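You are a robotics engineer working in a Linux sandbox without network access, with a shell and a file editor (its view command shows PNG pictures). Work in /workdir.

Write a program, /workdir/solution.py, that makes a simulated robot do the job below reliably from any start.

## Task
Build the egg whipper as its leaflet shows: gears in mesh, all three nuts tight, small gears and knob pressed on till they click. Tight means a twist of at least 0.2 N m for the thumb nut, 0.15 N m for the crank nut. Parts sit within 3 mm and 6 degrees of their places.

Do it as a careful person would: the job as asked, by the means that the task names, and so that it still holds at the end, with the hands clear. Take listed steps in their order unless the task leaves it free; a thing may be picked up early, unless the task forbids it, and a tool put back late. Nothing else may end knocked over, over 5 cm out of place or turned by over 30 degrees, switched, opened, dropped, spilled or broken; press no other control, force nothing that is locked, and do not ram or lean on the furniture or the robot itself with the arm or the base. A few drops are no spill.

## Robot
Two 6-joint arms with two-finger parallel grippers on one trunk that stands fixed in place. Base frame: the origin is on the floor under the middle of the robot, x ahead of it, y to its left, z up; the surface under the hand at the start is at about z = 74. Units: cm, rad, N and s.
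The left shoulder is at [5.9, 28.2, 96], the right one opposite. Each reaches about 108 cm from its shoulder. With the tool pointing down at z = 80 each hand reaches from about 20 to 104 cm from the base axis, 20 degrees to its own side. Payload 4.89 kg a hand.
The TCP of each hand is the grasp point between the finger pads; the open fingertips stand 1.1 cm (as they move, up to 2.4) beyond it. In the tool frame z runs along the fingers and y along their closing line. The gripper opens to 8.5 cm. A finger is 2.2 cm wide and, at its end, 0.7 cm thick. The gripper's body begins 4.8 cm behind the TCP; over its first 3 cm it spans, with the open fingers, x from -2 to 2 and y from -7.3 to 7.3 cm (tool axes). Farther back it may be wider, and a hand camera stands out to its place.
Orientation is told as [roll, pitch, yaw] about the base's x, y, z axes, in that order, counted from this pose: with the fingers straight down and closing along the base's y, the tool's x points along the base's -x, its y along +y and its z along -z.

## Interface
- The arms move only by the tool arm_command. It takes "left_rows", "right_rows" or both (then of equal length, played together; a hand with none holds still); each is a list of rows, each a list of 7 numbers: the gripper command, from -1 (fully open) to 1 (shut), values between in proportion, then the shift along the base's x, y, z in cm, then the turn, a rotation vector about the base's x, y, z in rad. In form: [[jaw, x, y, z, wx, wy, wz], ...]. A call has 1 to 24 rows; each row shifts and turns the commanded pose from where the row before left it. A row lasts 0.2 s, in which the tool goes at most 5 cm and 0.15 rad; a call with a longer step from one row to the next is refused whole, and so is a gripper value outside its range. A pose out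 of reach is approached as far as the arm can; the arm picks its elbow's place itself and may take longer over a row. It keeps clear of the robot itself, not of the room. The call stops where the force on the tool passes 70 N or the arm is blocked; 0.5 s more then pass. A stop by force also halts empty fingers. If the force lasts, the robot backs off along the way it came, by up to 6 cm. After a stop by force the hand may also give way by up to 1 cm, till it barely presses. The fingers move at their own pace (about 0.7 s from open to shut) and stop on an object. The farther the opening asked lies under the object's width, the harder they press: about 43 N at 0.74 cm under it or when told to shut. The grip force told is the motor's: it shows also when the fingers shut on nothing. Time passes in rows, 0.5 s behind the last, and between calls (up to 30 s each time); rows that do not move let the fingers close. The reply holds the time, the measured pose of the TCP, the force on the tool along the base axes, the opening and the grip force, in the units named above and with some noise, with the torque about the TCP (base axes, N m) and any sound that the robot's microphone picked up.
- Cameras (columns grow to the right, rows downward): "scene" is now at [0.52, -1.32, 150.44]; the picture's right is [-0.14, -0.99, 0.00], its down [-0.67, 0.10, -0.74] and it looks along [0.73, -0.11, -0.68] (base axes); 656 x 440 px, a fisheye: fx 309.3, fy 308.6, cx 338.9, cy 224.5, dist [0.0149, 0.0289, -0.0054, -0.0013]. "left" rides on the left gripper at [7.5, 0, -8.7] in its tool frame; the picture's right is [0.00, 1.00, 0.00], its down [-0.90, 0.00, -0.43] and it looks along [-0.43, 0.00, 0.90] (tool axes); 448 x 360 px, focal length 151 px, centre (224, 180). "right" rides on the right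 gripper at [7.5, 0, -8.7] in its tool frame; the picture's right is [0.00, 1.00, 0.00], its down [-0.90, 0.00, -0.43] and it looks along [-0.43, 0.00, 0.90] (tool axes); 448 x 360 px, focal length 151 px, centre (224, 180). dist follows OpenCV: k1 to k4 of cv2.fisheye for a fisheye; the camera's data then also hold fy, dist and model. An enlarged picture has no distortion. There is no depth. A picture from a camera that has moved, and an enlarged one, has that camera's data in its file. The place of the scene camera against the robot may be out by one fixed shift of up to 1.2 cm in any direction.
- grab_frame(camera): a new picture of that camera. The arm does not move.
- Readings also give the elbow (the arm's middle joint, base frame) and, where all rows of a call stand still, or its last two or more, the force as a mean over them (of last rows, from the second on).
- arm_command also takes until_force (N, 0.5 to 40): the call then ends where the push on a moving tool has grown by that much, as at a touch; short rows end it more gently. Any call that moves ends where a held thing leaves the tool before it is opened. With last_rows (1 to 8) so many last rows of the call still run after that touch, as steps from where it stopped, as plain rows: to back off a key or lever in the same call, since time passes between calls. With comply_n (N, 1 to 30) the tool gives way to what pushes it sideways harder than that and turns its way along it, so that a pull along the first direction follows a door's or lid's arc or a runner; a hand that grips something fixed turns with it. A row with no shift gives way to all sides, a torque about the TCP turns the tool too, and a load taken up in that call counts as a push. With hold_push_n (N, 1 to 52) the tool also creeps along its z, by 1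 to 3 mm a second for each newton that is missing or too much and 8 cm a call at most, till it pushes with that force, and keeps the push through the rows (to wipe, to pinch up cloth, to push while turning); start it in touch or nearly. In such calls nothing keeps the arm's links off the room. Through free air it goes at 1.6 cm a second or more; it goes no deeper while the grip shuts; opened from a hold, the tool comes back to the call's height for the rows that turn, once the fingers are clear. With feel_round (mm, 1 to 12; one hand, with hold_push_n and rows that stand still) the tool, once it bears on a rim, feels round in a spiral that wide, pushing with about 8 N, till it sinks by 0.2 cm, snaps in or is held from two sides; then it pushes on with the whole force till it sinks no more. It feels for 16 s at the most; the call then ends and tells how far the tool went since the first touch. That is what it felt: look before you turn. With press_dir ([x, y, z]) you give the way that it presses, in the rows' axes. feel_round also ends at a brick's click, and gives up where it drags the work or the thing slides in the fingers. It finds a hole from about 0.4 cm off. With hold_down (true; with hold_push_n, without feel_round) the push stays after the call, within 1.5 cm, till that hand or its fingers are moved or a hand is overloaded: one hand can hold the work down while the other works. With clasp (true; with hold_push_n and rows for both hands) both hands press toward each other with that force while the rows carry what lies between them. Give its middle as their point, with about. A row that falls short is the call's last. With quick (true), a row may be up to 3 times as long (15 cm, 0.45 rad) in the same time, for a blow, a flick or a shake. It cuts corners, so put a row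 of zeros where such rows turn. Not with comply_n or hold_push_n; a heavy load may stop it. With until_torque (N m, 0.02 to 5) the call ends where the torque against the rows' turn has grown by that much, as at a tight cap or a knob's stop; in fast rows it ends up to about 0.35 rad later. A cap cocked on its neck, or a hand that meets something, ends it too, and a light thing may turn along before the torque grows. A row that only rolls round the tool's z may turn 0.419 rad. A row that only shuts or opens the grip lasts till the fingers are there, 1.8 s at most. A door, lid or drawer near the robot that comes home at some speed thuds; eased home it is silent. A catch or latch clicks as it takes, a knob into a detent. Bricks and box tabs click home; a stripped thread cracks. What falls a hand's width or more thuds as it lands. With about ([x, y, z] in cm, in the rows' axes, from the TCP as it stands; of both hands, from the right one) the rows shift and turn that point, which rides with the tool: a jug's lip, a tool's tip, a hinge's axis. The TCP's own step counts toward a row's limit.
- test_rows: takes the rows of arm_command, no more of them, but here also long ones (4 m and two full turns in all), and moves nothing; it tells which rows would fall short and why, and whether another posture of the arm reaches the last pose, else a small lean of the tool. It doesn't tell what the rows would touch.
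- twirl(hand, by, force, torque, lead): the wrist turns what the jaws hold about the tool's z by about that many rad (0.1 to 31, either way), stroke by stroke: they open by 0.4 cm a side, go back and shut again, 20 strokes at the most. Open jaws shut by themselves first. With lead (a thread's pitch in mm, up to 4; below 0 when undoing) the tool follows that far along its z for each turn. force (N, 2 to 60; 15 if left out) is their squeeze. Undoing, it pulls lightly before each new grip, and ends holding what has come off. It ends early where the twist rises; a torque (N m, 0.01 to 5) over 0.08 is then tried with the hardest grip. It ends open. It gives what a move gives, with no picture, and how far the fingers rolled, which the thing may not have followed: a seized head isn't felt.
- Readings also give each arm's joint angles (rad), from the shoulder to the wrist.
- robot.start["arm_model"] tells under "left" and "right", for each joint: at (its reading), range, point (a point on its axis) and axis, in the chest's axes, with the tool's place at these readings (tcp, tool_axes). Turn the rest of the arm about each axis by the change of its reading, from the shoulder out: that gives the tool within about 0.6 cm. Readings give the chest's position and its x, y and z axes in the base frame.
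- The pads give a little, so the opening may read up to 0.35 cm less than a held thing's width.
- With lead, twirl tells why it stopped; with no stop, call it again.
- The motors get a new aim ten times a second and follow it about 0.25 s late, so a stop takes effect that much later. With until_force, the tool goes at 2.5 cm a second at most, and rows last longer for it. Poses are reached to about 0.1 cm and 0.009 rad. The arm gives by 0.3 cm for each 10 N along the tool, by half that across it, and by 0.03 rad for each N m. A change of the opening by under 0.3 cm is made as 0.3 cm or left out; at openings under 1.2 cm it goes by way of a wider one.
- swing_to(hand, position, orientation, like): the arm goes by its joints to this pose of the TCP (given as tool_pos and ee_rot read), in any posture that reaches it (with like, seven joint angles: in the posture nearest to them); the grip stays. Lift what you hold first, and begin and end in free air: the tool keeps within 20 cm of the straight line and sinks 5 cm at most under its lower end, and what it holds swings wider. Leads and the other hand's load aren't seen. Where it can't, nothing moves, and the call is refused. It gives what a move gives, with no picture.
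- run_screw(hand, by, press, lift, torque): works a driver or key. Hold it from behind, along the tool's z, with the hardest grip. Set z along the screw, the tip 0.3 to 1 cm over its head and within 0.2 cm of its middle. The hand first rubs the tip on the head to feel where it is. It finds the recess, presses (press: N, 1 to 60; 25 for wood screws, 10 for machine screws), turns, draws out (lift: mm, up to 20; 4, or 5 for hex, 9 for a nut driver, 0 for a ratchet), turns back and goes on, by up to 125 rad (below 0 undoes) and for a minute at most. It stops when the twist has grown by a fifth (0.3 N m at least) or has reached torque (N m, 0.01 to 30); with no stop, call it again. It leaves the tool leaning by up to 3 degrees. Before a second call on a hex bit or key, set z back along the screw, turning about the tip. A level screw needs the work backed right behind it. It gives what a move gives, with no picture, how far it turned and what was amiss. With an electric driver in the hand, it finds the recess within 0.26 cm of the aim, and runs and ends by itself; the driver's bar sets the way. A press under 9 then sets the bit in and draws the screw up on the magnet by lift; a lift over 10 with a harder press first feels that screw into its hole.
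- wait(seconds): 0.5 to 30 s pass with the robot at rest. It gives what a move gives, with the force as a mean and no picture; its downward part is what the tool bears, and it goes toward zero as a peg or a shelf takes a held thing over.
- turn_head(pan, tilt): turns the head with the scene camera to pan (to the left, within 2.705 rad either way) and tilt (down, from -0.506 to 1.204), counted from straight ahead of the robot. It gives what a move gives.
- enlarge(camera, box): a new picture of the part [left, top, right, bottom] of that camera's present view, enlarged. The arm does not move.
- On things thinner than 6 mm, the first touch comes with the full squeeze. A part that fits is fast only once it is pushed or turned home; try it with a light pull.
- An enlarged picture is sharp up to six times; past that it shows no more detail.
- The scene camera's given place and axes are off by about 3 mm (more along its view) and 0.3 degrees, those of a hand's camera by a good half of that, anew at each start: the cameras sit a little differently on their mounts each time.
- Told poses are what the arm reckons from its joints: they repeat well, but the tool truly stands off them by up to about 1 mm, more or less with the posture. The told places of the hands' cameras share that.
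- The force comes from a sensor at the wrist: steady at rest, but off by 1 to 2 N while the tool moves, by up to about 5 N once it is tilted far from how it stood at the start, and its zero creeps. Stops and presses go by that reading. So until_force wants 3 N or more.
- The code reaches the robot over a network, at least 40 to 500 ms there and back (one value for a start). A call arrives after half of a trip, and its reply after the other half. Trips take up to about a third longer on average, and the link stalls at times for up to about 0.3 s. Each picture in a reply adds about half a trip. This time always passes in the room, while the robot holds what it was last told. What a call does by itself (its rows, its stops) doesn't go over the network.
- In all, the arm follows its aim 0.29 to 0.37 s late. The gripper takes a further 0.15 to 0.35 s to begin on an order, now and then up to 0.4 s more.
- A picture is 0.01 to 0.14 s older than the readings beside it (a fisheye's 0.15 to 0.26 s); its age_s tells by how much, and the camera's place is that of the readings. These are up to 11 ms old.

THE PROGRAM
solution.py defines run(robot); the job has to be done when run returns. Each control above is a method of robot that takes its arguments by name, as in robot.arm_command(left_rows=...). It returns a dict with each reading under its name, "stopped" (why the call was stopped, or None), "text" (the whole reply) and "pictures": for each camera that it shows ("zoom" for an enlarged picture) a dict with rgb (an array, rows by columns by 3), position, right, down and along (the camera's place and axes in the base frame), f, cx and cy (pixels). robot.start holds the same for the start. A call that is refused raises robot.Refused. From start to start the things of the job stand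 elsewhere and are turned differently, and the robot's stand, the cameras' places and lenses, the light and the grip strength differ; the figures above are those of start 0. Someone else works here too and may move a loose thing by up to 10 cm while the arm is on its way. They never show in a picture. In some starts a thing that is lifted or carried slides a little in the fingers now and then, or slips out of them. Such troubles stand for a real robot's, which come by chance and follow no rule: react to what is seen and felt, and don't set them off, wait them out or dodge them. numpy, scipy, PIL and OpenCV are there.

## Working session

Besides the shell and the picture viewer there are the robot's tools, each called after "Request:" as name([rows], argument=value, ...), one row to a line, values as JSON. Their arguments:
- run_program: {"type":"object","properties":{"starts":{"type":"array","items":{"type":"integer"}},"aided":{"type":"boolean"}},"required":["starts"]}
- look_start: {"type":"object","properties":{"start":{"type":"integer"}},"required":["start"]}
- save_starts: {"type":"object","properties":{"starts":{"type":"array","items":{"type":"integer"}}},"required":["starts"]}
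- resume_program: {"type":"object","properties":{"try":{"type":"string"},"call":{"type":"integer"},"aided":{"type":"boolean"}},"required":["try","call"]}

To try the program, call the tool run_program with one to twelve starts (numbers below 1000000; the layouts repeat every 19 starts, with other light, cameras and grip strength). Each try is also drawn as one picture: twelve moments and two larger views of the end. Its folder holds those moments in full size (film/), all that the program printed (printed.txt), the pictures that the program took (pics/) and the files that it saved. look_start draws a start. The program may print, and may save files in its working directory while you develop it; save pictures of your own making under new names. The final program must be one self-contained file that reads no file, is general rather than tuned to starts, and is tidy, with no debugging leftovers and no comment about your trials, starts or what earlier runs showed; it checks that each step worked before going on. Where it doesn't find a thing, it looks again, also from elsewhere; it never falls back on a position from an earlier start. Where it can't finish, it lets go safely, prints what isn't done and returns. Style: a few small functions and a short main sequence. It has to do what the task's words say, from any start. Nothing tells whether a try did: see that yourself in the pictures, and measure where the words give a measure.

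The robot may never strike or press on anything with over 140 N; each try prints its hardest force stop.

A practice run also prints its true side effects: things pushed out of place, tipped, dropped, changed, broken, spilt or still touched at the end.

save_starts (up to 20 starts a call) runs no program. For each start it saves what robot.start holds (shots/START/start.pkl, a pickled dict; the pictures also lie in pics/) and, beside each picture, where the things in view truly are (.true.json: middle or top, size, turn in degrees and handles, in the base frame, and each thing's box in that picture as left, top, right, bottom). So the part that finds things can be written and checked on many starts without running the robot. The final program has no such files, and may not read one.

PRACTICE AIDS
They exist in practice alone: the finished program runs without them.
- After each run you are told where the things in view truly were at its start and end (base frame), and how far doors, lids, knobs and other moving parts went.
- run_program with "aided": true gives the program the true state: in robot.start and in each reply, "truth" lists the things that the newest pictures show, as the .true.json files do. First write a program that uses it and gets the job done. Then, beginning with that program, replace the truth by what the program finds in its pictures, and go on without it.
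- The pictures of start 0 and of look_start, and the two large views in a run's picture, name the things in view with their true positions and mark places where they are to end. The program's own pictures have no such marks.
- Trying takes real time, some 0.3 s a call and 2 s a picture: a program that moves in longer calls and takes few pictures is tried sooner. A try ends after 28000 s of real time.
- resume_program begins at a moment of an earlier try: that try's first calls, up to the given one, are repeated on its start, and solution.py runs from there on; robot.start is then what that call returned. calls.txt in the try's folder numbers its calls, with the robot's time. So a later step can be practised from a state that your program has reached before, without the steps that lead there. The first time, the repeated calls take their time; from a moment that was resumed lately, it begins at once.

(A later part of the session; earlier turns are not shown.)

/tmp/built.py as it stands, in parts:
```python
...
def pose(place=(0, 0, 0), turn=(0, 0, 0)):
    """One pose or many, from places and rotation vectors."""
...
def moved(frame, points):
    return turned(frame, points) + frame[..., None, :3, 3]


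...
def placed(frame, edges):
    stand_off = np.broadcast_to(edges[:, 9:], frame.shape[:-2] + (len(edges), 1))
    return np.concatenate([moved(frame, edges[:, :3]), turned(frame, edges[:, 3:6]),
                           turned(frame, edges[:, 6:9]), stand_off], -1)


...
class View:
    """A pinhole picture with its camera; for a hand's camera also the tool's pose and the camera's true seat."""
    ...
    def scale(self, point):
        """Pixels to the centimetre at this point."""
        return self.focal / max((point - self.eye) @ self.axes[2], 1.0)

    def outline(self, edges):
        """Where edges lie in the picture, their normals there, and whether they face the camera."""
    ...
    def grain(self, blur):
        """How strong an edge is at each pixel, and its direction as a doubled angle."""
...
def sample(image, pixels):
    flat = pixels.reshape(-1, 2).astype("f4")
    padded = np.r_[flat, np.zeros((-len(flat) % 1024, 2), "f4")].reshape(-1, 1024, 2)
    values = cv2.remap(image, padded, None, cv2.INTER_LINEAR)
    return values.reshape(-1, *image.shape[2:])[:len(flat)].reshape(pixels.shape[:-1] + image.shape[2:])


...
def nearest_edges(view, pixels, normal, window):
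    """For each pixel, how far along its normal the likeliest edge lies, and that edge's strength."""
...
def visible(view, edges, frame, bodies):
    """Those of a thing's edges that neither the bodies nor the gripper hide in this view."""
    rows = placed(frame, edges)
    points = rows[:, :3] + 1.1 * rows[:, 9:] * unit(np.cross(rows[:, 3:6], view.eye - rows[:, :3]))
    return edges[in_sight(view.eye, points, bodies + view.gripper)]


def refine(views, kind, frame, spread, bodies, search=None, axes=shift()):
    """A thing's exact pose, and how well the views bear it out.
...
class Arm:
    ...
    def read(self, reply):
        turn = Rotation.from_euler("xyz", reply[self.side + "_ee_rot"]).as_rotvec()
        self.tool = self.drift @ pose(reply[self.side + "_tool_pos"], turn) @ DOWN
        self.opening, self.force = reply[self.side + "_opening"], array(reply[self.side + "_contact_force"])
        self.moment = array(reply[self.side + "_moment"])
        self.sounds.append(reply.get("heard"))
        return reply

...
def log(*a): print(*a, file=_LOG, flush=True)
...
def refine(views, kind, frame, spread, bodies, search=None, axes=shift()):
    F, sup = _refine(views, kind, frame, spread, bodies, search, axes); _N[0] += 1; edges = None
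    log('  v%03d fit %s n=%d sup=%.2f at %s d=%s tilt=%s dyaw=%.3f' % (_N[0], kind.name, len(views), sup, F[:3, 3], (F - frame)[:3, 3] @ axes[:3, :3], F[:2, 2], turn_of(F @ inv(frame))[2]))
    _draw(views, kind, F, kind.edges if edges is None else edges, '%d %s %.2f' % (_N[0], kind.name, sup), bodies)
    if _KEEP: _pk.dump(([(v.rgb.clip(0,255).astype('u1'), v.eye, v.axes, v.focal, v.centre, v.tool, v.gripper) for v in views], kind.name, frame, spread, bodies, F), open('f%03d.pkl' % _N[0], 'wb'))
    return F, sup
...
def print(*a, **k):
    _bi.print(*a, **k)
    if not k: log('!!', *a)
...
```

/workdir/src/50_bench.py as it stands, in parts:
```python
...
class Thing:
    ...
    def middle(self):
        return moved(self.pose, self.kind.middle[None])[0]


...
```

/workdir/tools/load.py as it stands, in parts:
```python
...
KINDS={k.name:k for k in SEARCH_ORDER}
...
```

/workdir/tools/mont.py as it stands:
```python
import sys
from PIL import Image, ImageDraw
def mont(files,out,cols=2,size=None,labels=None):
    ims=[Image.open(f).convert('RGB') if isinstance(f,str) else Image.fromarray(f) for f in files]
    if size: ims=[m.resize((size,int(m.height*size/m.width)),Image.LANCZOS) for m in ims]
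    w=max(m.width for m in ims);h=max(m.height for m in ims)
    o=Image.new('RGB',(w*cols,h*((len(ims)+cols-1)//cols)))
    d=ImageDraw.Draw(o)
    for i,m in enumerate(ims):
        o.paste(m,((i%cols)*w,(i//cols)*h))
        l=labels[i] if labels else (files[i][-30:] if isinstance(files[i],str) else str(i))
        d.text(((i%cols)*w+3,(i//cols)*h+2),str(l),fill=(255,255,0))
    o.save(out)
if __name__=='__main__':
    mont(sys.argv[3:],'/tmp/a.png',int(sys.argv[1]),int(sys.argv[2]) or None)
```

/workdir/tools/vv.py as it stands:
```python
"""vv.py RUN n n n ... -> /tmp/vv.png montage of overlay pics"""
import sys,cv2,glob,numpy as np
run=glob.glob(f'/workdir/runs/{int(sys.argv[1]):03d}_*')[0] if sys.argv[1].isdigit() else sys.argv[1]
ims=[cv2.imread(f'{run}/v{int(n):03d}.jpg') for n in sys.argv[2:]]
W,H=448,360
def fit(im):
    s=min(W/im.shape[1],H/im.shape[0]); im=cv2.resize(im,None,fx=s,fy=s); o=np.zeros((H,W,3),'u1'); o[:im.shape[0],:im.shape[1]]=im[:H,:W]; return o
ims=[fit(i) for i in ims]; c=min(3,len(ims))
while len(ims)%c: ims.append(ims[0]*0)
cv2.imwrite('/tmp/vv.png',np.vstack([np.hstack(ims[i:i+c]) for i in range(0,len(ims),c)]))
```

```bash
cd /workdir && sed -n '/-- step 14/,$p' runs/019_start0/log.txt | cut -c1-200 | grep -v "wait " | head -70; python3 tools/vv.py runs/019_start0 118 121 132 123 136 137 138 139 140
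```

```text
-- step 14 knob call 388
  v137 fit knob n=1 sup=0.84 at [54.099 35.912 75.133] d=[-0.019 -0.021 -0.017] tilt=[ 0.833 -0.551] dyaw=0.012
  v138 fit knob n=1 sup=0.60 at [56.725 34.12  75.357] d=[-0.118  0.037  0.009] tilt=[-0.841  0.538] dyaw=0.027
  v139 overview
  pick left knob [54.099 35.912 75.133] tilt 49
  v140 fit knob n=2 sup=0.71 at [54.101 35.907 75.123] d=[ 0.002 -0.005 -0.01 ] tilt=[ 0.835 -0.547] dyaw=0.005
  v141 fit knob n=1 sup=0.78 at [54.063 35.876 75.113] d=[0.015 0.002 0.02 ] tilt=[ 0.833 -0.55 ] dyaw=-0.003
  held open=2.55
  v142 fit knob n=1 sup=0.76 at [54.077 35.848 78.127] d=[ 0.003 -0.001  0.   ] tilt=[ 0.833 -0.549] dyaw=0.000
  v143 fit knob n=1 sup=0.78 at [74.935  1.518 76.033] d=[ 0.004 -0.001  0.001] tilt=[-0.    -0.004] dyaw=0.000
  #411 r1303 arm_c {'until_force': 5.0} z=77.21 F=[-1.   1.1  1.6] M=[-0.1  -0.02  0.01] open=2.55 stopped in row 11 (left hand): FORCE 
  set down at [75.034  1.516 73.962] axis [ 0.001 -0.003  1.   ]
  v144 fit knob n=1 sup=0.20 at [76.967  1.598 75.145] d=[ 0.168  0.008 -0.005] tilt=[-0.997 -0.046] dyaw=0.008
  v145 fit knob n=1 sup=0.33 at [73.835  1.496 75.346] d=[ 0.328  0.03  -0.002] tilt=[0.998 0.025] dyaw=-0.013
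  v146 fit knob n=1 sup=0.18 at [72.827 10.68  75.147] d=[-0.17   0.046 -0.003] tilt=[-0.995  0.075] dyaw=-0.022
  v147 fit knob n=1 sup=0.20 at [69.627 10.846 75.348] d=[-0.081  0.037  0.001] tilt=[ 0.997 -0.046] dyaw=0.008
  v148 overview
  v149 fit knob n=1 sup=0.22 at [76.945  1.606 75.151] d=[ 0.008 -0.003  0.001] tilt=[-0.997 -0.056] dyaw=0.007
  v150 fit knob n=1 sup=0.14 at [73.772  1.493 75.349] d=[0.125 0.046 0.001] tilt=[0.996 0.059] dyaw=0.010
  v151 fit knob n=1 sup=0.12 at [65.791 12.121 75.148] d=[-0.05   0.113 -0.002] tilt=[0.989 0.135] dyaw=0.049
  v152 fit knob n=1 sup=0.20 at [69.104 12.46  75.348] d=[-0.018  0.169 -0.   ] tilt=[-0.996 -0.061] dyaw=-0.025
  v153 fit knob n=1 sup=0.18 at [72.563  0.701 75.152] d=[-0.193 -0.062  0.002] tilt=[0.945 0.321] dyaw=0.015
  v154 fit knob n=1 sup=0.18 at [75.889  1.75  75.348] d=[-0.001 -0.027  0.001] tilt=[-0.941 -0.332] dyaw=0.026
  v155 fit knob n=1 sup=0.14 at [65.381 12.281 75.148] d=[-0.01   0.13  -0.002] tilt=[0.988 0.14 ] dyaw=0.054
  v156 fit knob n=1 sup=0.10 at [68.664 12.53  75.347] d=[-0.008  0.092 -0.001] tilt=[-0.995 -0.083] dyaw=-0.004
  v157 fit knob n=1 sup=0.42 at [73.454 22.645 75.148] d=[ 0.016 -0.018 -0.002] tilt=[-0.136 -0.989] dyaw=0.016
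  v158 fit knob n=1 sup=0.44 at [72.957 19.535 75.348] d=[0.021 0.128 0.001] tilt=[0.155 0.986] dyaw=-0.003
  v159 fit knob n=1 sup=0.35 at [73.425 22.649 75.149] d=[ 0.1   -0.054 -0.001] tilt=[-0.121 -0.991] dyaw=-0.018
  v160 fit knob n=1 sup=0.44 at [72.959 19.539 75.346] d=[-0.026  0.113 -0.002] tilt=[0.152 0.986] dyaw=-0.050
  v161 fit knob n=1 sup=0.37 at [73.417 22.57  75.149] d=[-0.006 -0.016 -0.001] tilt=[-0.125 -0.99 ] dyaw=0.031
  v162 fit knob n=1 sup=0.33 at [72.928 19.43  75.352] d=[0.016 0.098 0.004] tilt=[0.161 0.985] dyaw=-0.006
  v163 fit knob n=1 sup=0.29 at [73.716 24.126 75.148] d=[ 0.015 -0.079 -0.002] tilt=[-0.125 -0.99 ] dyaw=0.019
  v164 fit knob n=1 sup=0.32 at [73.164 20.961 75.358] d=[-0.063  0.016  0.01 ] tilt=[0.193 0.979] dyaw=-0.050
  v165 fit knob n=1 sup=0.24 at [76.786  0.683 75.147] d=[ 0.055 -0.031 -0.003] tilt=[-0.887  0.458] dyaw=-0.006
  v166 fit knob n=1 sup=0.30 at [73.922  2.03  75.349] d=[ 0.127 -0.179  0.002] tilt=[ 0.895 -0.442] dyaw=0.012
  v167 fit knob n=1 sup=0.16 at [72.914 10.648 75.149] d=[-0.136  0.032 -0.001] tilt=[-0.994  0.088] dyaw=-0.031
  v168 fit knob n=1 sup=0.10 at [69.663 10.856 75.347] d=[-0.098  0.052 -0.001] tilt=[ 0.997 -0.041] dyaw=0.016
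  v169 fit knob n=1 sup=0.38 at [ 75.216 -18.778  75.148] d=[-0.131 -0.115 -0.002] tilt=[ 0.239 -0.969] dyaw=-0.025
  v170 fit knob n=1 sup=0.30 at [ 76.185 -21.779  75.348] d=[-0.031  0.061 -0.   ] tilt=[-0.285  0.957] dyaw=0.022
  v171 fit knob n=1 sup=0.08 at [ 84.292 -23.386  75.149] d=[ 0.046 -0.099 -0.001] tilt=[-0.247 -0.967] dyaw=0.027
  v172 fit knob n=1 sup=0.15 at [ 83.33  -26.359  75.352] d=[-0.014  0.096  0.004] tilt=[0.264 0.963] dyaw=0.009
  v173 fit knob n=1 sup=0.42 at [73.46  22.627 75.149] d=[-0.006 -0.005 -0.001] tilt=[-0.15  -0.987] dyaw=0.027
  v174 fit knob n=1 sup=0.42 at [72.957 19.492 75.345] d=[ 0.074  0.102 -0.002] tilt=[0.156 0.986] dyaw=0.021
  v175 fit knob n=1 sup=0.18 at [74.85  23.224 75.146] d=[ 0.073 -0.041 -0.004] tilt=[-0.98  -0.188] dyaw=0.036
  v176 fit knob n=1 sup=0.39 at [71.534 22.926 75.347] d=[ 0.011  0.165 -0.001] tilt=[0.977 0.203] dyaw=0.051
  v177 fit knob n=1 sup=0.41 at [72.927 19.513 75.147] d=[-0.078 -0.078 -0.003] tilt=[0.16  0.985] dyaw=-0.041
  v178 fit knob n=1 sup=0.43 at [73.45  22.643 75.342] d=[ 0.051 -0.218 -0.006] tilt=[-0.158 -0.986] dyaw=-0.039
  v179 fit knob n=1 sup=0.28 at [73.642 22.562 75.149] d=[ 0.008 -0.033 -0.001] tilt=[0.165 0.985] dyaw=0.003
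  v180 fit knob n=1 sup=0.34 at [74.102 25.701 75.343] d=[-0.085 -0.141 -0.004] tilt=[-0.169 -0.984] dyaw=-0.001
  v181 fit knob n=1 sup=0.59 at [ 76.451 -18.942  75.149] d=[-0.052  0.017 -0.001] tilt=[-0.98 -0.19] dyaw=-0.012
  v182 fit knob n=1 sup=0.33 at [ 73.316 -19.508  75.348] d=[ 0.04   0.116 -0.   ] tilt=[0.967 0.246] dyaw=0.046
  v183 overview
  pick right knob [ 76.451 -18.942  75.149] tilt 32
  v184 fit knob n=2 sup=0.00 at [ 76.45  -18.942  75.149] d=[-0.001  0.    -0.   ] tilt=[-0.98  -0.189] dyaw=-0.001
!! Trouble: the knob has moved.
-- step 14 knob call 500
  v185 fit knob n=1 sup=0.29 at [ 75.174 -19.005  75.15 ] d=[0.024 0.014 0.   ] tilt=[-0.989  0.132] dyaw=-0.007
  v186 fit knob n=1 sup=0.13 at [ 71.915 -18.57   75.347] d=[ 0.034  0.035 -0.   ] tilt=[ 0.992 -0.11 ] dyaw=0.016
  v187 fit knob n=1 sup=0.00 at [ 73.593 -23.625  75.185] d=[-0.375  0.399  0.035] tilt=[-0.458 -0.886] dyaw=0.012
  v188 fit knob n=1 sup=0.44 at [ 72.393 -26.879  75.354] d=[-0.028  0.053  0.006] tilt=[0.447 0.892] dyaw=0.024
  v189 overview
  v190 fit knob n=1 sup=0.14 at [76.657  1.761 75.149] d=[ 0.007  0.004 -0.001] tilt=[-0.991 -0.117] dyaw=-0.018
  v191 fit knob n=1 sup=0.20 at [73.382  1.233 75.349] d=[-0.005 -0.078  0.001] tilt=[0.988 0.139] dyaw=0.003
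  v192 fit knob n=1 sup=0.14 at [65.546 12.117 75.15 ] d=[-0.008  0.047 -0.   ] tilt=[ 0.994 -0.088] dyaw=0.005
  v193 fit knob n=1 sup=0.16 at [68.831 11.455 75.346] d=[-0.004 -0.308 -0.002] tilt=[-0.998  0.013] dyaw=0.080
  v194 fit knob n=1 sup=0.20 at [72.943 -0.174 75.151] d=[0.011 0.016 0.001] tilt=[0.776 0.628] dyaw=0.002
  v195 fit knob n=1 sup=0.15 at [75.531  1.78  75.353] d=[ 0.034 -0.097  0.005] tilt=[-0.778 -0.625] dyaw=-0.001
  v196 fit knob n=1 sup=0.25 at [68.971 12.337 75.15 ] d=[-0.043 -0.08   0.   ] tilt=[ 0.991 -0.119] dyaw=-0.030
  v197 fit knob n=1 sup=0.16 at [72.194 11.993 75.349] d=[-0.101 -0.13   0.001] tilt=[-0.996  0.059] dyaw=0.031
  v198 fit knob n=1 sup=0.38 at [73.482 22.646 75.147] d=[ 0.093 -0.001 -0.003] tilt=[-0.146 -0.988] dyaw=-0.010
```

View /tmp/vv.png

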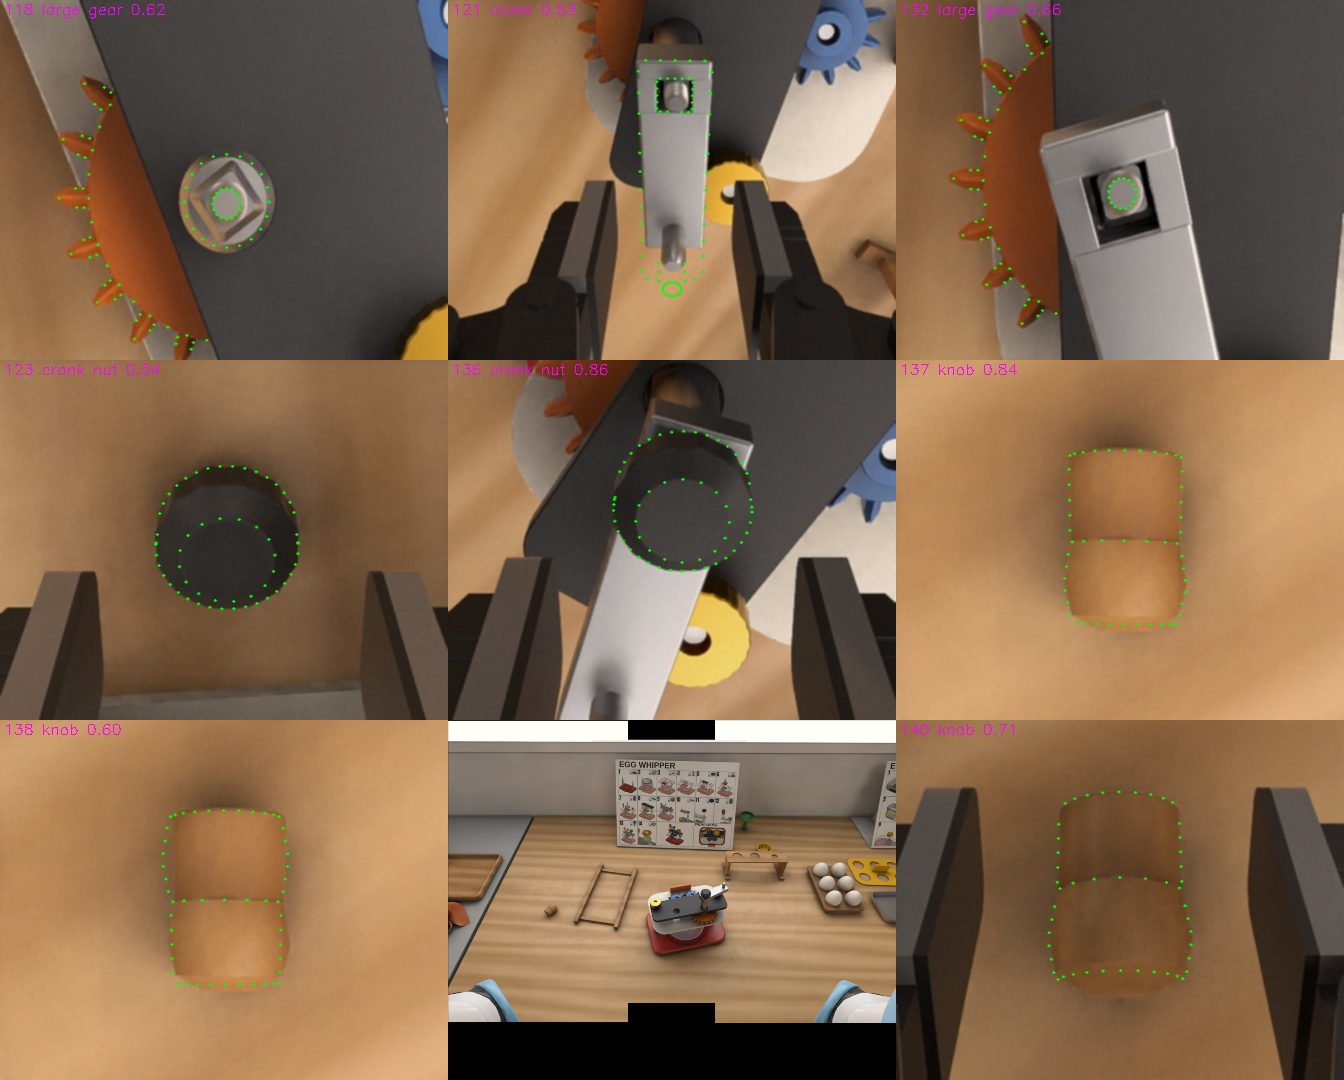

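```bash
cd /workdir && for s in 0 1 4 7; do echo "=== $s"; grep -B3 "^!!" runs/019_start$s/log.txt | grep -v "^--\|wait " | cut -c1-150 | head -$([ $s = 0 ] && echo 8 || echo 16); done; cat > tools/sup.py <<'E'
"""lowest supports per kind and stage in some runs"""
import sys,re,glob,collections
D=collections.defaultdict(list)
for f in sorted(sum([glob.glob(f'/workdir/runs/{int(r):03d}_*/log.txt') for r in sys.argv[1:]],[])):
    for m in re.finditer(r'v(\d+) fit (.*?) n=(\d) sup=([\d.]+)',open(f).read()):
        D[m[2]].append((float(m[4]),'%s/%s%s'%(f.split('start')[1].split('/')[0],m[1],'h' if m[3]=='2' else '')))
for k,v in D.items(): v.sort(); print(k,len(v),'median %.2f'%v[len(v)//2][0],' '.join('%.2f:%s'%x for x in v[:7]))
E
python3 tools/sup.py 19
```

```text
=== 0
  v004 fit bowl n=1 sup=1.00 at [ 57.427 -26.929  74.083] d=[-0.045 -0.017  0.083] tilt=[-0. -0.] dyaw=-0.000
  pick right bowl [ 57.427 -26.929  74.083] tilt 5
  v005 fit bowl n=2 sup=0.51 at [ 57.541 -26.904  74.027] d=[ 0.114  0.025 -0.056] tilt=[-0.001 -0.   ] dyaw=0.000
!! Trouble: the bowl has moved.
  v039 fit small gear n=1 sup=0.90 at [ 38.326 -26.964  74.008] d=[-0.029  0.002  0.008] tilt=[ 0. -0.] dyaw=-0.014
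  pick left small gear [ 38.326 -26.964  74.008] tilt 0
  v040 fit small gear n=2 sup=0.02 at [ 38.325 -26.964  74.01 ] d=[-0.     0.     0.002] tilt=[ 0. -0.] dyaw=-0.000
!! Trouble: the small gear has moved.
=== 1
  v032 fit beater n=1 sup=1.00 at [ 85.084 -24.754  73.908] d=[ 0.002  0.043 -0.092] tilt=[-0.  0.] dyaw=0.001
  pick right beater [ 85.084 -24.754  73.908] tilt 0
  v033 fit beater n=2 sup=0.37 at [ 85.087 -24.706  73.903] d=[ 0.002  0.048 -0.005] tilt=[0. 0.] dyaw=-0.000
!! Trouble: the beater has moved.
  v034 fit beater n=1 sup=1.00 at [ 85.078 -24.722  73.925] d=[-0.003 -0.01  -0.075] tilt=[0. 0.] dyaw=0.000
  pick right beater [ 85.078 -24.722  73.925] tilt 0
  v035 fit beater n=2 sup=0.33 at [ 85.116 -24.691  73.955] d=[0.038 0.031 0.031] tilt=[0. 0.] dyaw=0.000
!! Trouble: the beater has moved.
  held open=2.39
  v130 fit bridge n=1 sup=0.99 at [52.301 -2.103 86.421] d=[0.269 0.018 0.008] tilt=[0. 0.] dyaw=0.000
  v131 fit large gear n=1 sup=0.47 at [48.07  -4.44  83.729] d=[0.041 0.047 0.001] tilt=[-0.     0.001] dyaw=0.000
!! Trouble: the large gear does not show well.
  held open=2.44
  v138 fit bridge n=1 sup=0.98 at [52.3   -2.066 86.422] d=[-0.     0.037  0.001] tilt=[0. 0.] dyaw=0.003
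  v139 fit large gear n=1 sup=0.46 at [48.035 -4.43  83.73 ] d=[0.001 0.032 0.001] tilt=[0.    0.001] dyaw=-0.000
!! Trouble: the large gear does not show well.
=== 4
  v136 overview
  pick left knob [67.697 41.922 75.356] tilt 49
  v137 fit knob n=2 sup=0.32 at [67.772 41.977 75.349] d=[ 0.075  0.055 -0.007] tilt=[0.69  0.721] dyaw=-0.016
!! Trouble: the knob has moved.
  v140 overview
  pick left knob [69.998 44.293 75.341] tilt 49
  v141 fit knob n=2 sup=0.32 at [69.997 44.293 75.355] d=[-0.    -0.     0.013] tilt=[-0.682 -0.729] dyaw=0.000
!! Trouble: the knob has moved.
  v144 overview
  pick left knob [69.942 44.213 75.149] tilt 39
  v145 fit knob n=2 sup=0.51 at [69.946 44.212 75.18 ] d=[ 0.004 -0.001  0.031] tilt=[-0.686 -0.725] dyaw=-0.001
!! Trouble: the knob has moved.
  v148 overview
  pick left knob [69.931 44.193 75.142] tilt 39
  v149 fit knob n=2 sup=0.47 at [69.932 44.195 75.158] d=[0.001 0.002 0.016] tilt=[-0.686 -0.725] dyaw=0.001
!! Trouble: the knob has moved.
=== 7
  #306 r876 arm_c {'until_force': 6.0} z=93.35 F=[0.2 0.6 1.2] M=[-0.06  0.    0.  ] open=1.98 stopped in row 13 (left hand): FORCE 
  left [0.043 0.001 0.006] True
  v113 fit crank n=1 sup=0.47 at [56.571 -8.432 90.87 ] d=[ 0.043 -0.016  0.105] tilt=[0.    0.002] dyaw=0.017
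!! Trouble: the crank does not sit in its place.
  v114 fit crank n=1 sup=0.00 at [57.422 -7.896 74.   ] d=[0. 0. 0.] tilt=[0. 0.] dyaw=-0.000
  v115 fit crank n=1 sup=0.17 at [ 52.149 -13.972  74.003] d=[-0.039  0.269  0.003] tilt=[-0.  0.] dyaw=0.045
  v116 overview
!! Trouble: the right camera cannot get a view.
!! Trouble: the right camera cannot get a view.
!! Trouble: the right camera cannot get a view.
!! Stopped: the right camera cannot get a view. Not mounted: crank, crank nut, knob, funnel, strainer.
base 44 median 0.95 0.48:4/002 0.55:0/002 0.56:1/003 0.56:7/003 0.59:0/003 0.73:4/090 0.74:1/002
bowl 32 median 0.86 0.25:0/011 0.46:1/009 0.46:7/009 0.50:4/009 0.51:0/005h 0.56:4/005h 0.57:7/005h
deck 71 median 0.98 0.69:1/040 0.76:0/035 0.76:7/025 0.79:1/027 0.87:0/027 0.89:0/021 0.90:1/019
beater 65 median 0.89 0.33:1/035h 0.37:1/033h 0.60:7/022h 0.67:0/032h 0.70:0/029 0.74:7/036 0.78:7/026
small gear 61 median 0.77 0.02:0/040h 0.63:7/047h 0.64:4/053h 0.66:1/045h 0.68:0/042h 0.68:0/057 0.68:1/055h
large gear 36 median 0.80 0.46:1/139 0.47:1/131 0.47:1/147 0.50:1/155 0.62:0/118 0.63:4/118 0.65:1/123
sleeve 51 median 0.80 0.60:7/067 0.69:1/074 0.71:0/070 0.71:7/066h 0.72:4/080 0.72:4/083 0.73:4/076
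bridge 48 median 0.93 0.35:1/089 0.56:1/095 0.57:0/090 0.78:0/098 0.82:0/087 0.84:0/094 0.85:4/092
thumb nut 57 median 0.96 0.62:7/091h 0.69:1/105 0.70:1/106 0.72:1/101h 0.72:1/107 0.73:1/102 0.73:1/111h
crank 29 median 0.90 0.00:7/114 0.17:7/115 0.47:7/113 0.53:0/121 0.53:1/126 0.56:4/124 0.78:0/115h
crank nut 40 median 0.83 0.41:0/127h 0.50:0/125h 0.54:0/123h 0.56:0/129h 0.66:1/136h 0.69:1/135 0.69:1/151
knob 205 median 0.29 0.00:0/184h 0.00:0/187 0.00:0/284 0.00:0/285 0.00:0/286 0.00:0/287 0.00:0/306
```

```bash
cd /workdir && cat > tools/vv.py <<'E'
"""vv.py RUN start/n start/n ... -> /tmp/vv.png montage of overlay pics"""
import sys,cv2,glob,numpy as np
def path(a):
    s,n=a.split('/'); return f'/workdir/runs/{int(sys.argv[1]):03d}_start{s}/'+(f'v{int(n):03d}.jpg' if n.isdigit() else n+'.jpg')
ims=[cv2.imread(path(a)) for a in sys.argv[2:]]
W,H=(336,270) if len(ims)>6 else (448,360)
def fit(im):
    s=min(W/im.shape[1],H/im.shape[0]); im=cv2.resize(im,None,fx=s,fy=s,interpolation=cv2.INTER_AREA); o=np.zeros((H,W,3),'u1'); o[:im.shape[0],:im.shape[1]]=im[:H,:W]; return o
ims=[fit(i) for i in ims]; c=min(4 if len(ims)>6 else 3,len(ims))
while len(ims)%c: ims.append(ims[0]*0)
cv2.imwrite('/tmp/vv.png',np.vstack([np.hstack(ims[i:i+c]) for i in range(0,len(ims),c)]))
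E
python3 tools/vv.py 19 0/5 0/11 1/9 0/40 1/33 1/131 1/89 1/95 4/2 4/137 4/145 4/143; grep -n "fit knob" runs/019_start4/log.txt | cut -c1-150
```

```text
273:  v134 fit knob n=1 sup=0.38 at [69.58  44.45  75.143] d=[ 0.12  -0.185 -0.007] tilt=[-0.551 -0.833] dyaw=0.072
274:  v135 fit knob n=1 sup=0.58 at [67.697 41.922 75.356] d=[ 0.247 -0.104  0.008] tilt=[0.679 0.732] dyaw=-0.091
277:  v137 fit knob n=2 sup=0.32 at [67.772 41.977 75.349] d=[ 0.075  0.055 -0.007] tilt=[0.69  0.721] dyaw=-0.016
282:  v138 fit knob n=1 sup=0.59 at [67.77  42.039 75.142] d=[ 0.042 -0.015 -0.008] tilt=[0.697 0.714] dyaw=-0.004
283:  v139 fit knob n=1 sup=0.69 at [69.998 44.293 75.341] d=[-0.022 -0.127 -0.006] tilt=[-0.682 -0.729] dyaw=0.017
286:  v141 fit knob n=2 sup=0.32 at [69.997 44.293 75.355] d=[-0.    -0.     0.013] tilt=[-0.682 -0.729] dyaw=0.000
291:  v142 fit knob n=1 sup=0.82 at [69.942 44.213 75.149] d=[ 0.161 -0.171 -0.001] tilt=[-0.685 -0.726] dyaw=-0.025
292:  v143 fit knob n=1 sup=0.70 at [67.72  41.925 75.366] d=[ 0.14  -0.008  0.018] tilt=[0.681 0.73 ] dyaw=-0.018
295:  v145 fit knob n=2 sup=0.51 at [69.946 44.212 75.18 ] d=[ 0.004 -0.001  0.031] tilt=[-0.686 -0.725] dyaw=-0.001
300:  v146 fit knob n=1 sup=0.84 at [69.931 44.193 75.142] d=[ 0.134 -0.147 -0.008] tilt=[-0.686 -0.725] dyaw=-0.020
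301:  v147 fit knob n=1 sup=0.60 at [67.705 41.907 75.359] d=[0.122 0.005 0.011] tilt=[0.682 0.729] dyaw=-0.015
304:  v149 fit knob n=2 sup=0.47 at [69.932 44.195 75.158] d=[0.001 0.002 0.016] tilt=[-0.686 -0.725] dyaw=0.001
```

View /tmp/vv.png

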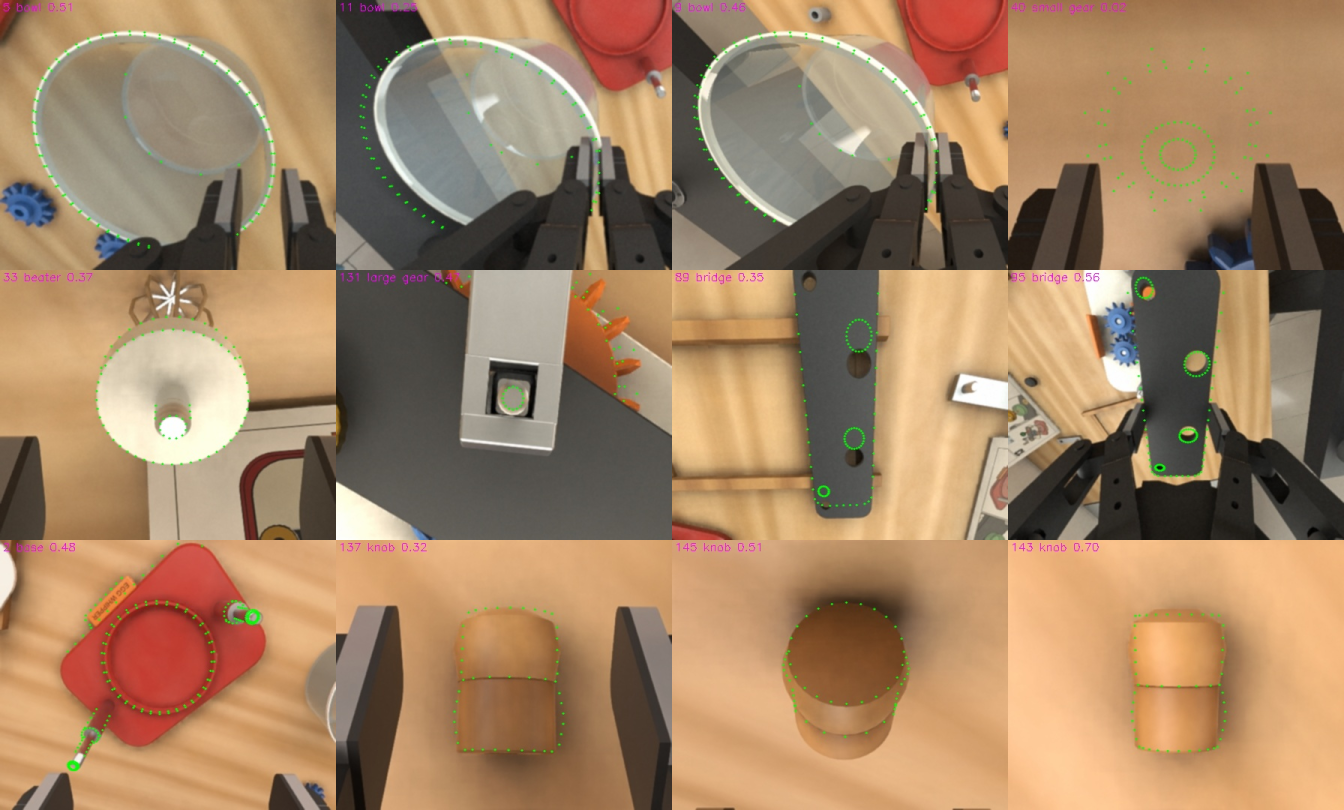

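```bash
cd /workdir && cat > /tmp/a.py <<'E'
exec(open('/workdir/tools/load.py').read())
import re,collections
from multiprocessing import Pool
def ff(run,s,n):
    vs,name,frame,spread,bodies,F=pickle.load(open(f'/workdir/runs/{run:03d}_start{s}/f{n:03d}.pkl','rb')); out=[]
    for rgb,eye,axes,focal,centre,tool,gr in vs:
        v=View.__new__(View); v.rgb=rgb.astype('f4'); v.eye,v.axes,v.focal,v.centre,v.tool,v.gripper=eye,axes,focal,centre,tool,gr; v.open=np.ones(rgb.shape[:2],'f4'); v.cache={}; out.append(v)
    return out,KINDS[name],frame,spread,bodies,F
def metrics(v,k,F,b):
    rows=visible(v,k.edges,F,b+[(k.blocks,F)])
    px,nr,sh=v.outline(placed(F,rows)); px,nr=px[sh],nr[sh]
    if len(px)<6: return [0]*5
    sc=v.scale(moved(F,rows[sh,:3]).mean(0)); w=max(1.5,.06*sc)
    gap,st=nearest_edges(v,px,nr,w); br=sample(v.rgb,px).mean(-1)
    offs=np.linspace(-w,w,5); g=sample(v.grain(1),px[:,None]+offs[:,None]*nr[:,None])
    ag=(g[...,0]*(nr[:,0]**2-nr[:,1]**2)[:,None]+g[...,1]*2*nr.prod(-1)[:,None]).max(1)
    return [np.mean((abs(gap)<w)&(st>2.5)),np.mean((abs(gap)<w)&(st>5)),np.mean((abs(gap)<w)&(st>.05*br+1)),ag.mean(),np.mean(ag>.1)]
def job(a):
    cv2.setNumThreads(1); s,n,neg=a; vs,k,fr,sp,b,F=ff(19,s,n); v=vs[-1]
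    if neg is None: return k.name,'+',s,n,metrics(v,k,F,b)
    k2=KINDS[neg]; c=moved(F,k.middle[None])[0]; G=k2.rests[0]; G=pose(c-moved(G,k2.middle[None])[0])@G
    G,_=refine([v],k2,G,(.2,.2,.1,.004,.004,.08),[]); return neg,'-',s,n,metrics(v,k2,G,[])
J=[]
for s in (0,1,4,7):
    for m in re.finditer(r'v(\d+) fit (.*?) n=(\d) sup=([\d.]+)',open(f'/workdir/runs/019_start{s}/log.txt').read()):
        n=int(m[1])
        if m[2]=='knob' and s==0 and n>143:
            if n%4==0: J+=[(s,n,k) for k in ('knob','sleeve','crank nut','thumb nut','small gear')]
        elif not(m[2]=='base' and n<4) and (s,n) not in((0,40),(7,114),(7,115),(0,138),(1,89)): J.append((s,n,None))
R=Pool(2).map(job,J); D=collections.defaultdict(list)
for k,sg,s,n,m in R: D[k,sg].append(m+[s*1000+n])
for (k,sg),v in sorted(D.items()):
    v=array(v); f=(lambda x:np.sort(x)[[0,1,len(x)//10]]) if sg=='+' else (lambda x:np.sort(x)[[-1,-2,-len(x)//5]])
    print('%-11s%s %3d'%(k,sg,len(v)),*[f(v[:,i]).round(2) for i in range(5)],v[np.argsort(v[:,4])[[0,1] if sg=='+' else [-1,-2]],5].astype(int))
E
OMP_NUM_THREADS=1 python3 /tmp/a.py
```

```text
base       +  36 [0.78 0.78 0.91] [0.78 0.78 0.85] [0.71 0.78 0.83] [0.47 0.54 0.64] [0.84 0.9  0.93] [7086 4090]
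beater     +  65 [0.86 0.88 0.91] [0.78 0.78 0.86] [0.68 0.69 0.73] [0.57 0.59 0.62] [0.83 0.89 0.91] [37 29]
bowl       +  32 [0.28 0.48 0.58] [0.2  0.44 0.52] [0.2  0.41 0.48] [0.4  0.59 0.78] [0.62 0.84 0.94] [  11 4009]
bridge     +  47 [0.56 0.56 0.84] [0.51 0.51 0.82] [0.52 0.54 0.84] [0.58 0.68 0.81] [0.77 0.88 0.96] [90 87]
crank      +  27 [0.52 0.56 0.59] [0.49 0.53 0.55] [0.49 0.53 0.55] [0.53 0.54 0.57] [0.62 0.63 0.64] [ 121 4124]
crank nut  +  40 [0.88 0.9  0.92] [0.75 0.79 0.84] [0.84 0.87 0.9 ] [0.68 0.76 0.78] [0.93 0.94 0.96] [ 136 1135]
crank nut  -  47 [0.54 0.48 0.35] [0.42 0.38 0.17] [0.42 0.38 0.16] [0.44 0.38 0.15] [0.69 0.65 0.37] [144 332]
deck       +  71 [0.9  0.9  0.93] [0.89 0.9  0.93] [0.89 0.9  0.93] [0.84 0.84 0.88] [0.92 0.95 0.98] [7077 7085]
knob       +  17 [0.62 0.68 0.68] [0.48 0.54 0.54] [0.32 0.46 0.46] [0.36 0.42 0.42] [0.74 0.8  0.8 ] [4134  140]
knob       -  47 [0.49 0.47 0.37] [0.3  0.29 0.22] [0.29 0.27 0.2 ] [0.26 0.24 0.2 ] [0.47 0.47 0.38] [216 160]
large gear +  36 [0.61 0.64 0.65] [0.55 0.56 0.61] [0.49 0.54 0.59] [0.45 0.45 0.48] [0.75 0.75 0.76] [1147 1139]
sleeve     +  51 [0.96 0.96 0.97] [0.91 0.91 0.95] [0.86 0.91 0.95] [0.72 0.74 0.78] [0.95 0.95 0.99] [4077   75]
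sleeve     -  47 [0.52 0.46 0.33] [0.27 0.27 0.18] [0.3  0.27 0.17] [0.25 0.2  0.14] [0.48 0.48 0.35] [296 264]
small gear +  60 [0.79 0.81 0.83] [0.74 0.76 0.79] [0.73 0.75 0.77] [0.71 0.72 0.73] [0.89 0.9  0.92] [7047 7044]
small gear -  47 [0.38 0.32 0.28] [0.21 0.19 0.13] [0.21 0.2  0.12] [0.17 0.14 0.12] [0.36 0.32 0.25] [296 196]
thumb nut  +  57 [0.95 0.97 0.99] [0.93 0.95 0.97] [0.95 0.97 0.97] [0.81 0.85 0.88] [0.97 0.97 0.99] [  97 7105]
thumb nut  -  47 [0.62 0.53 0.38] [0.35 0.33 0.19] [0.28 0.27 0.18] [0.3  0.29 0.16] [0.6  0.58 0.35] [144 316]
```

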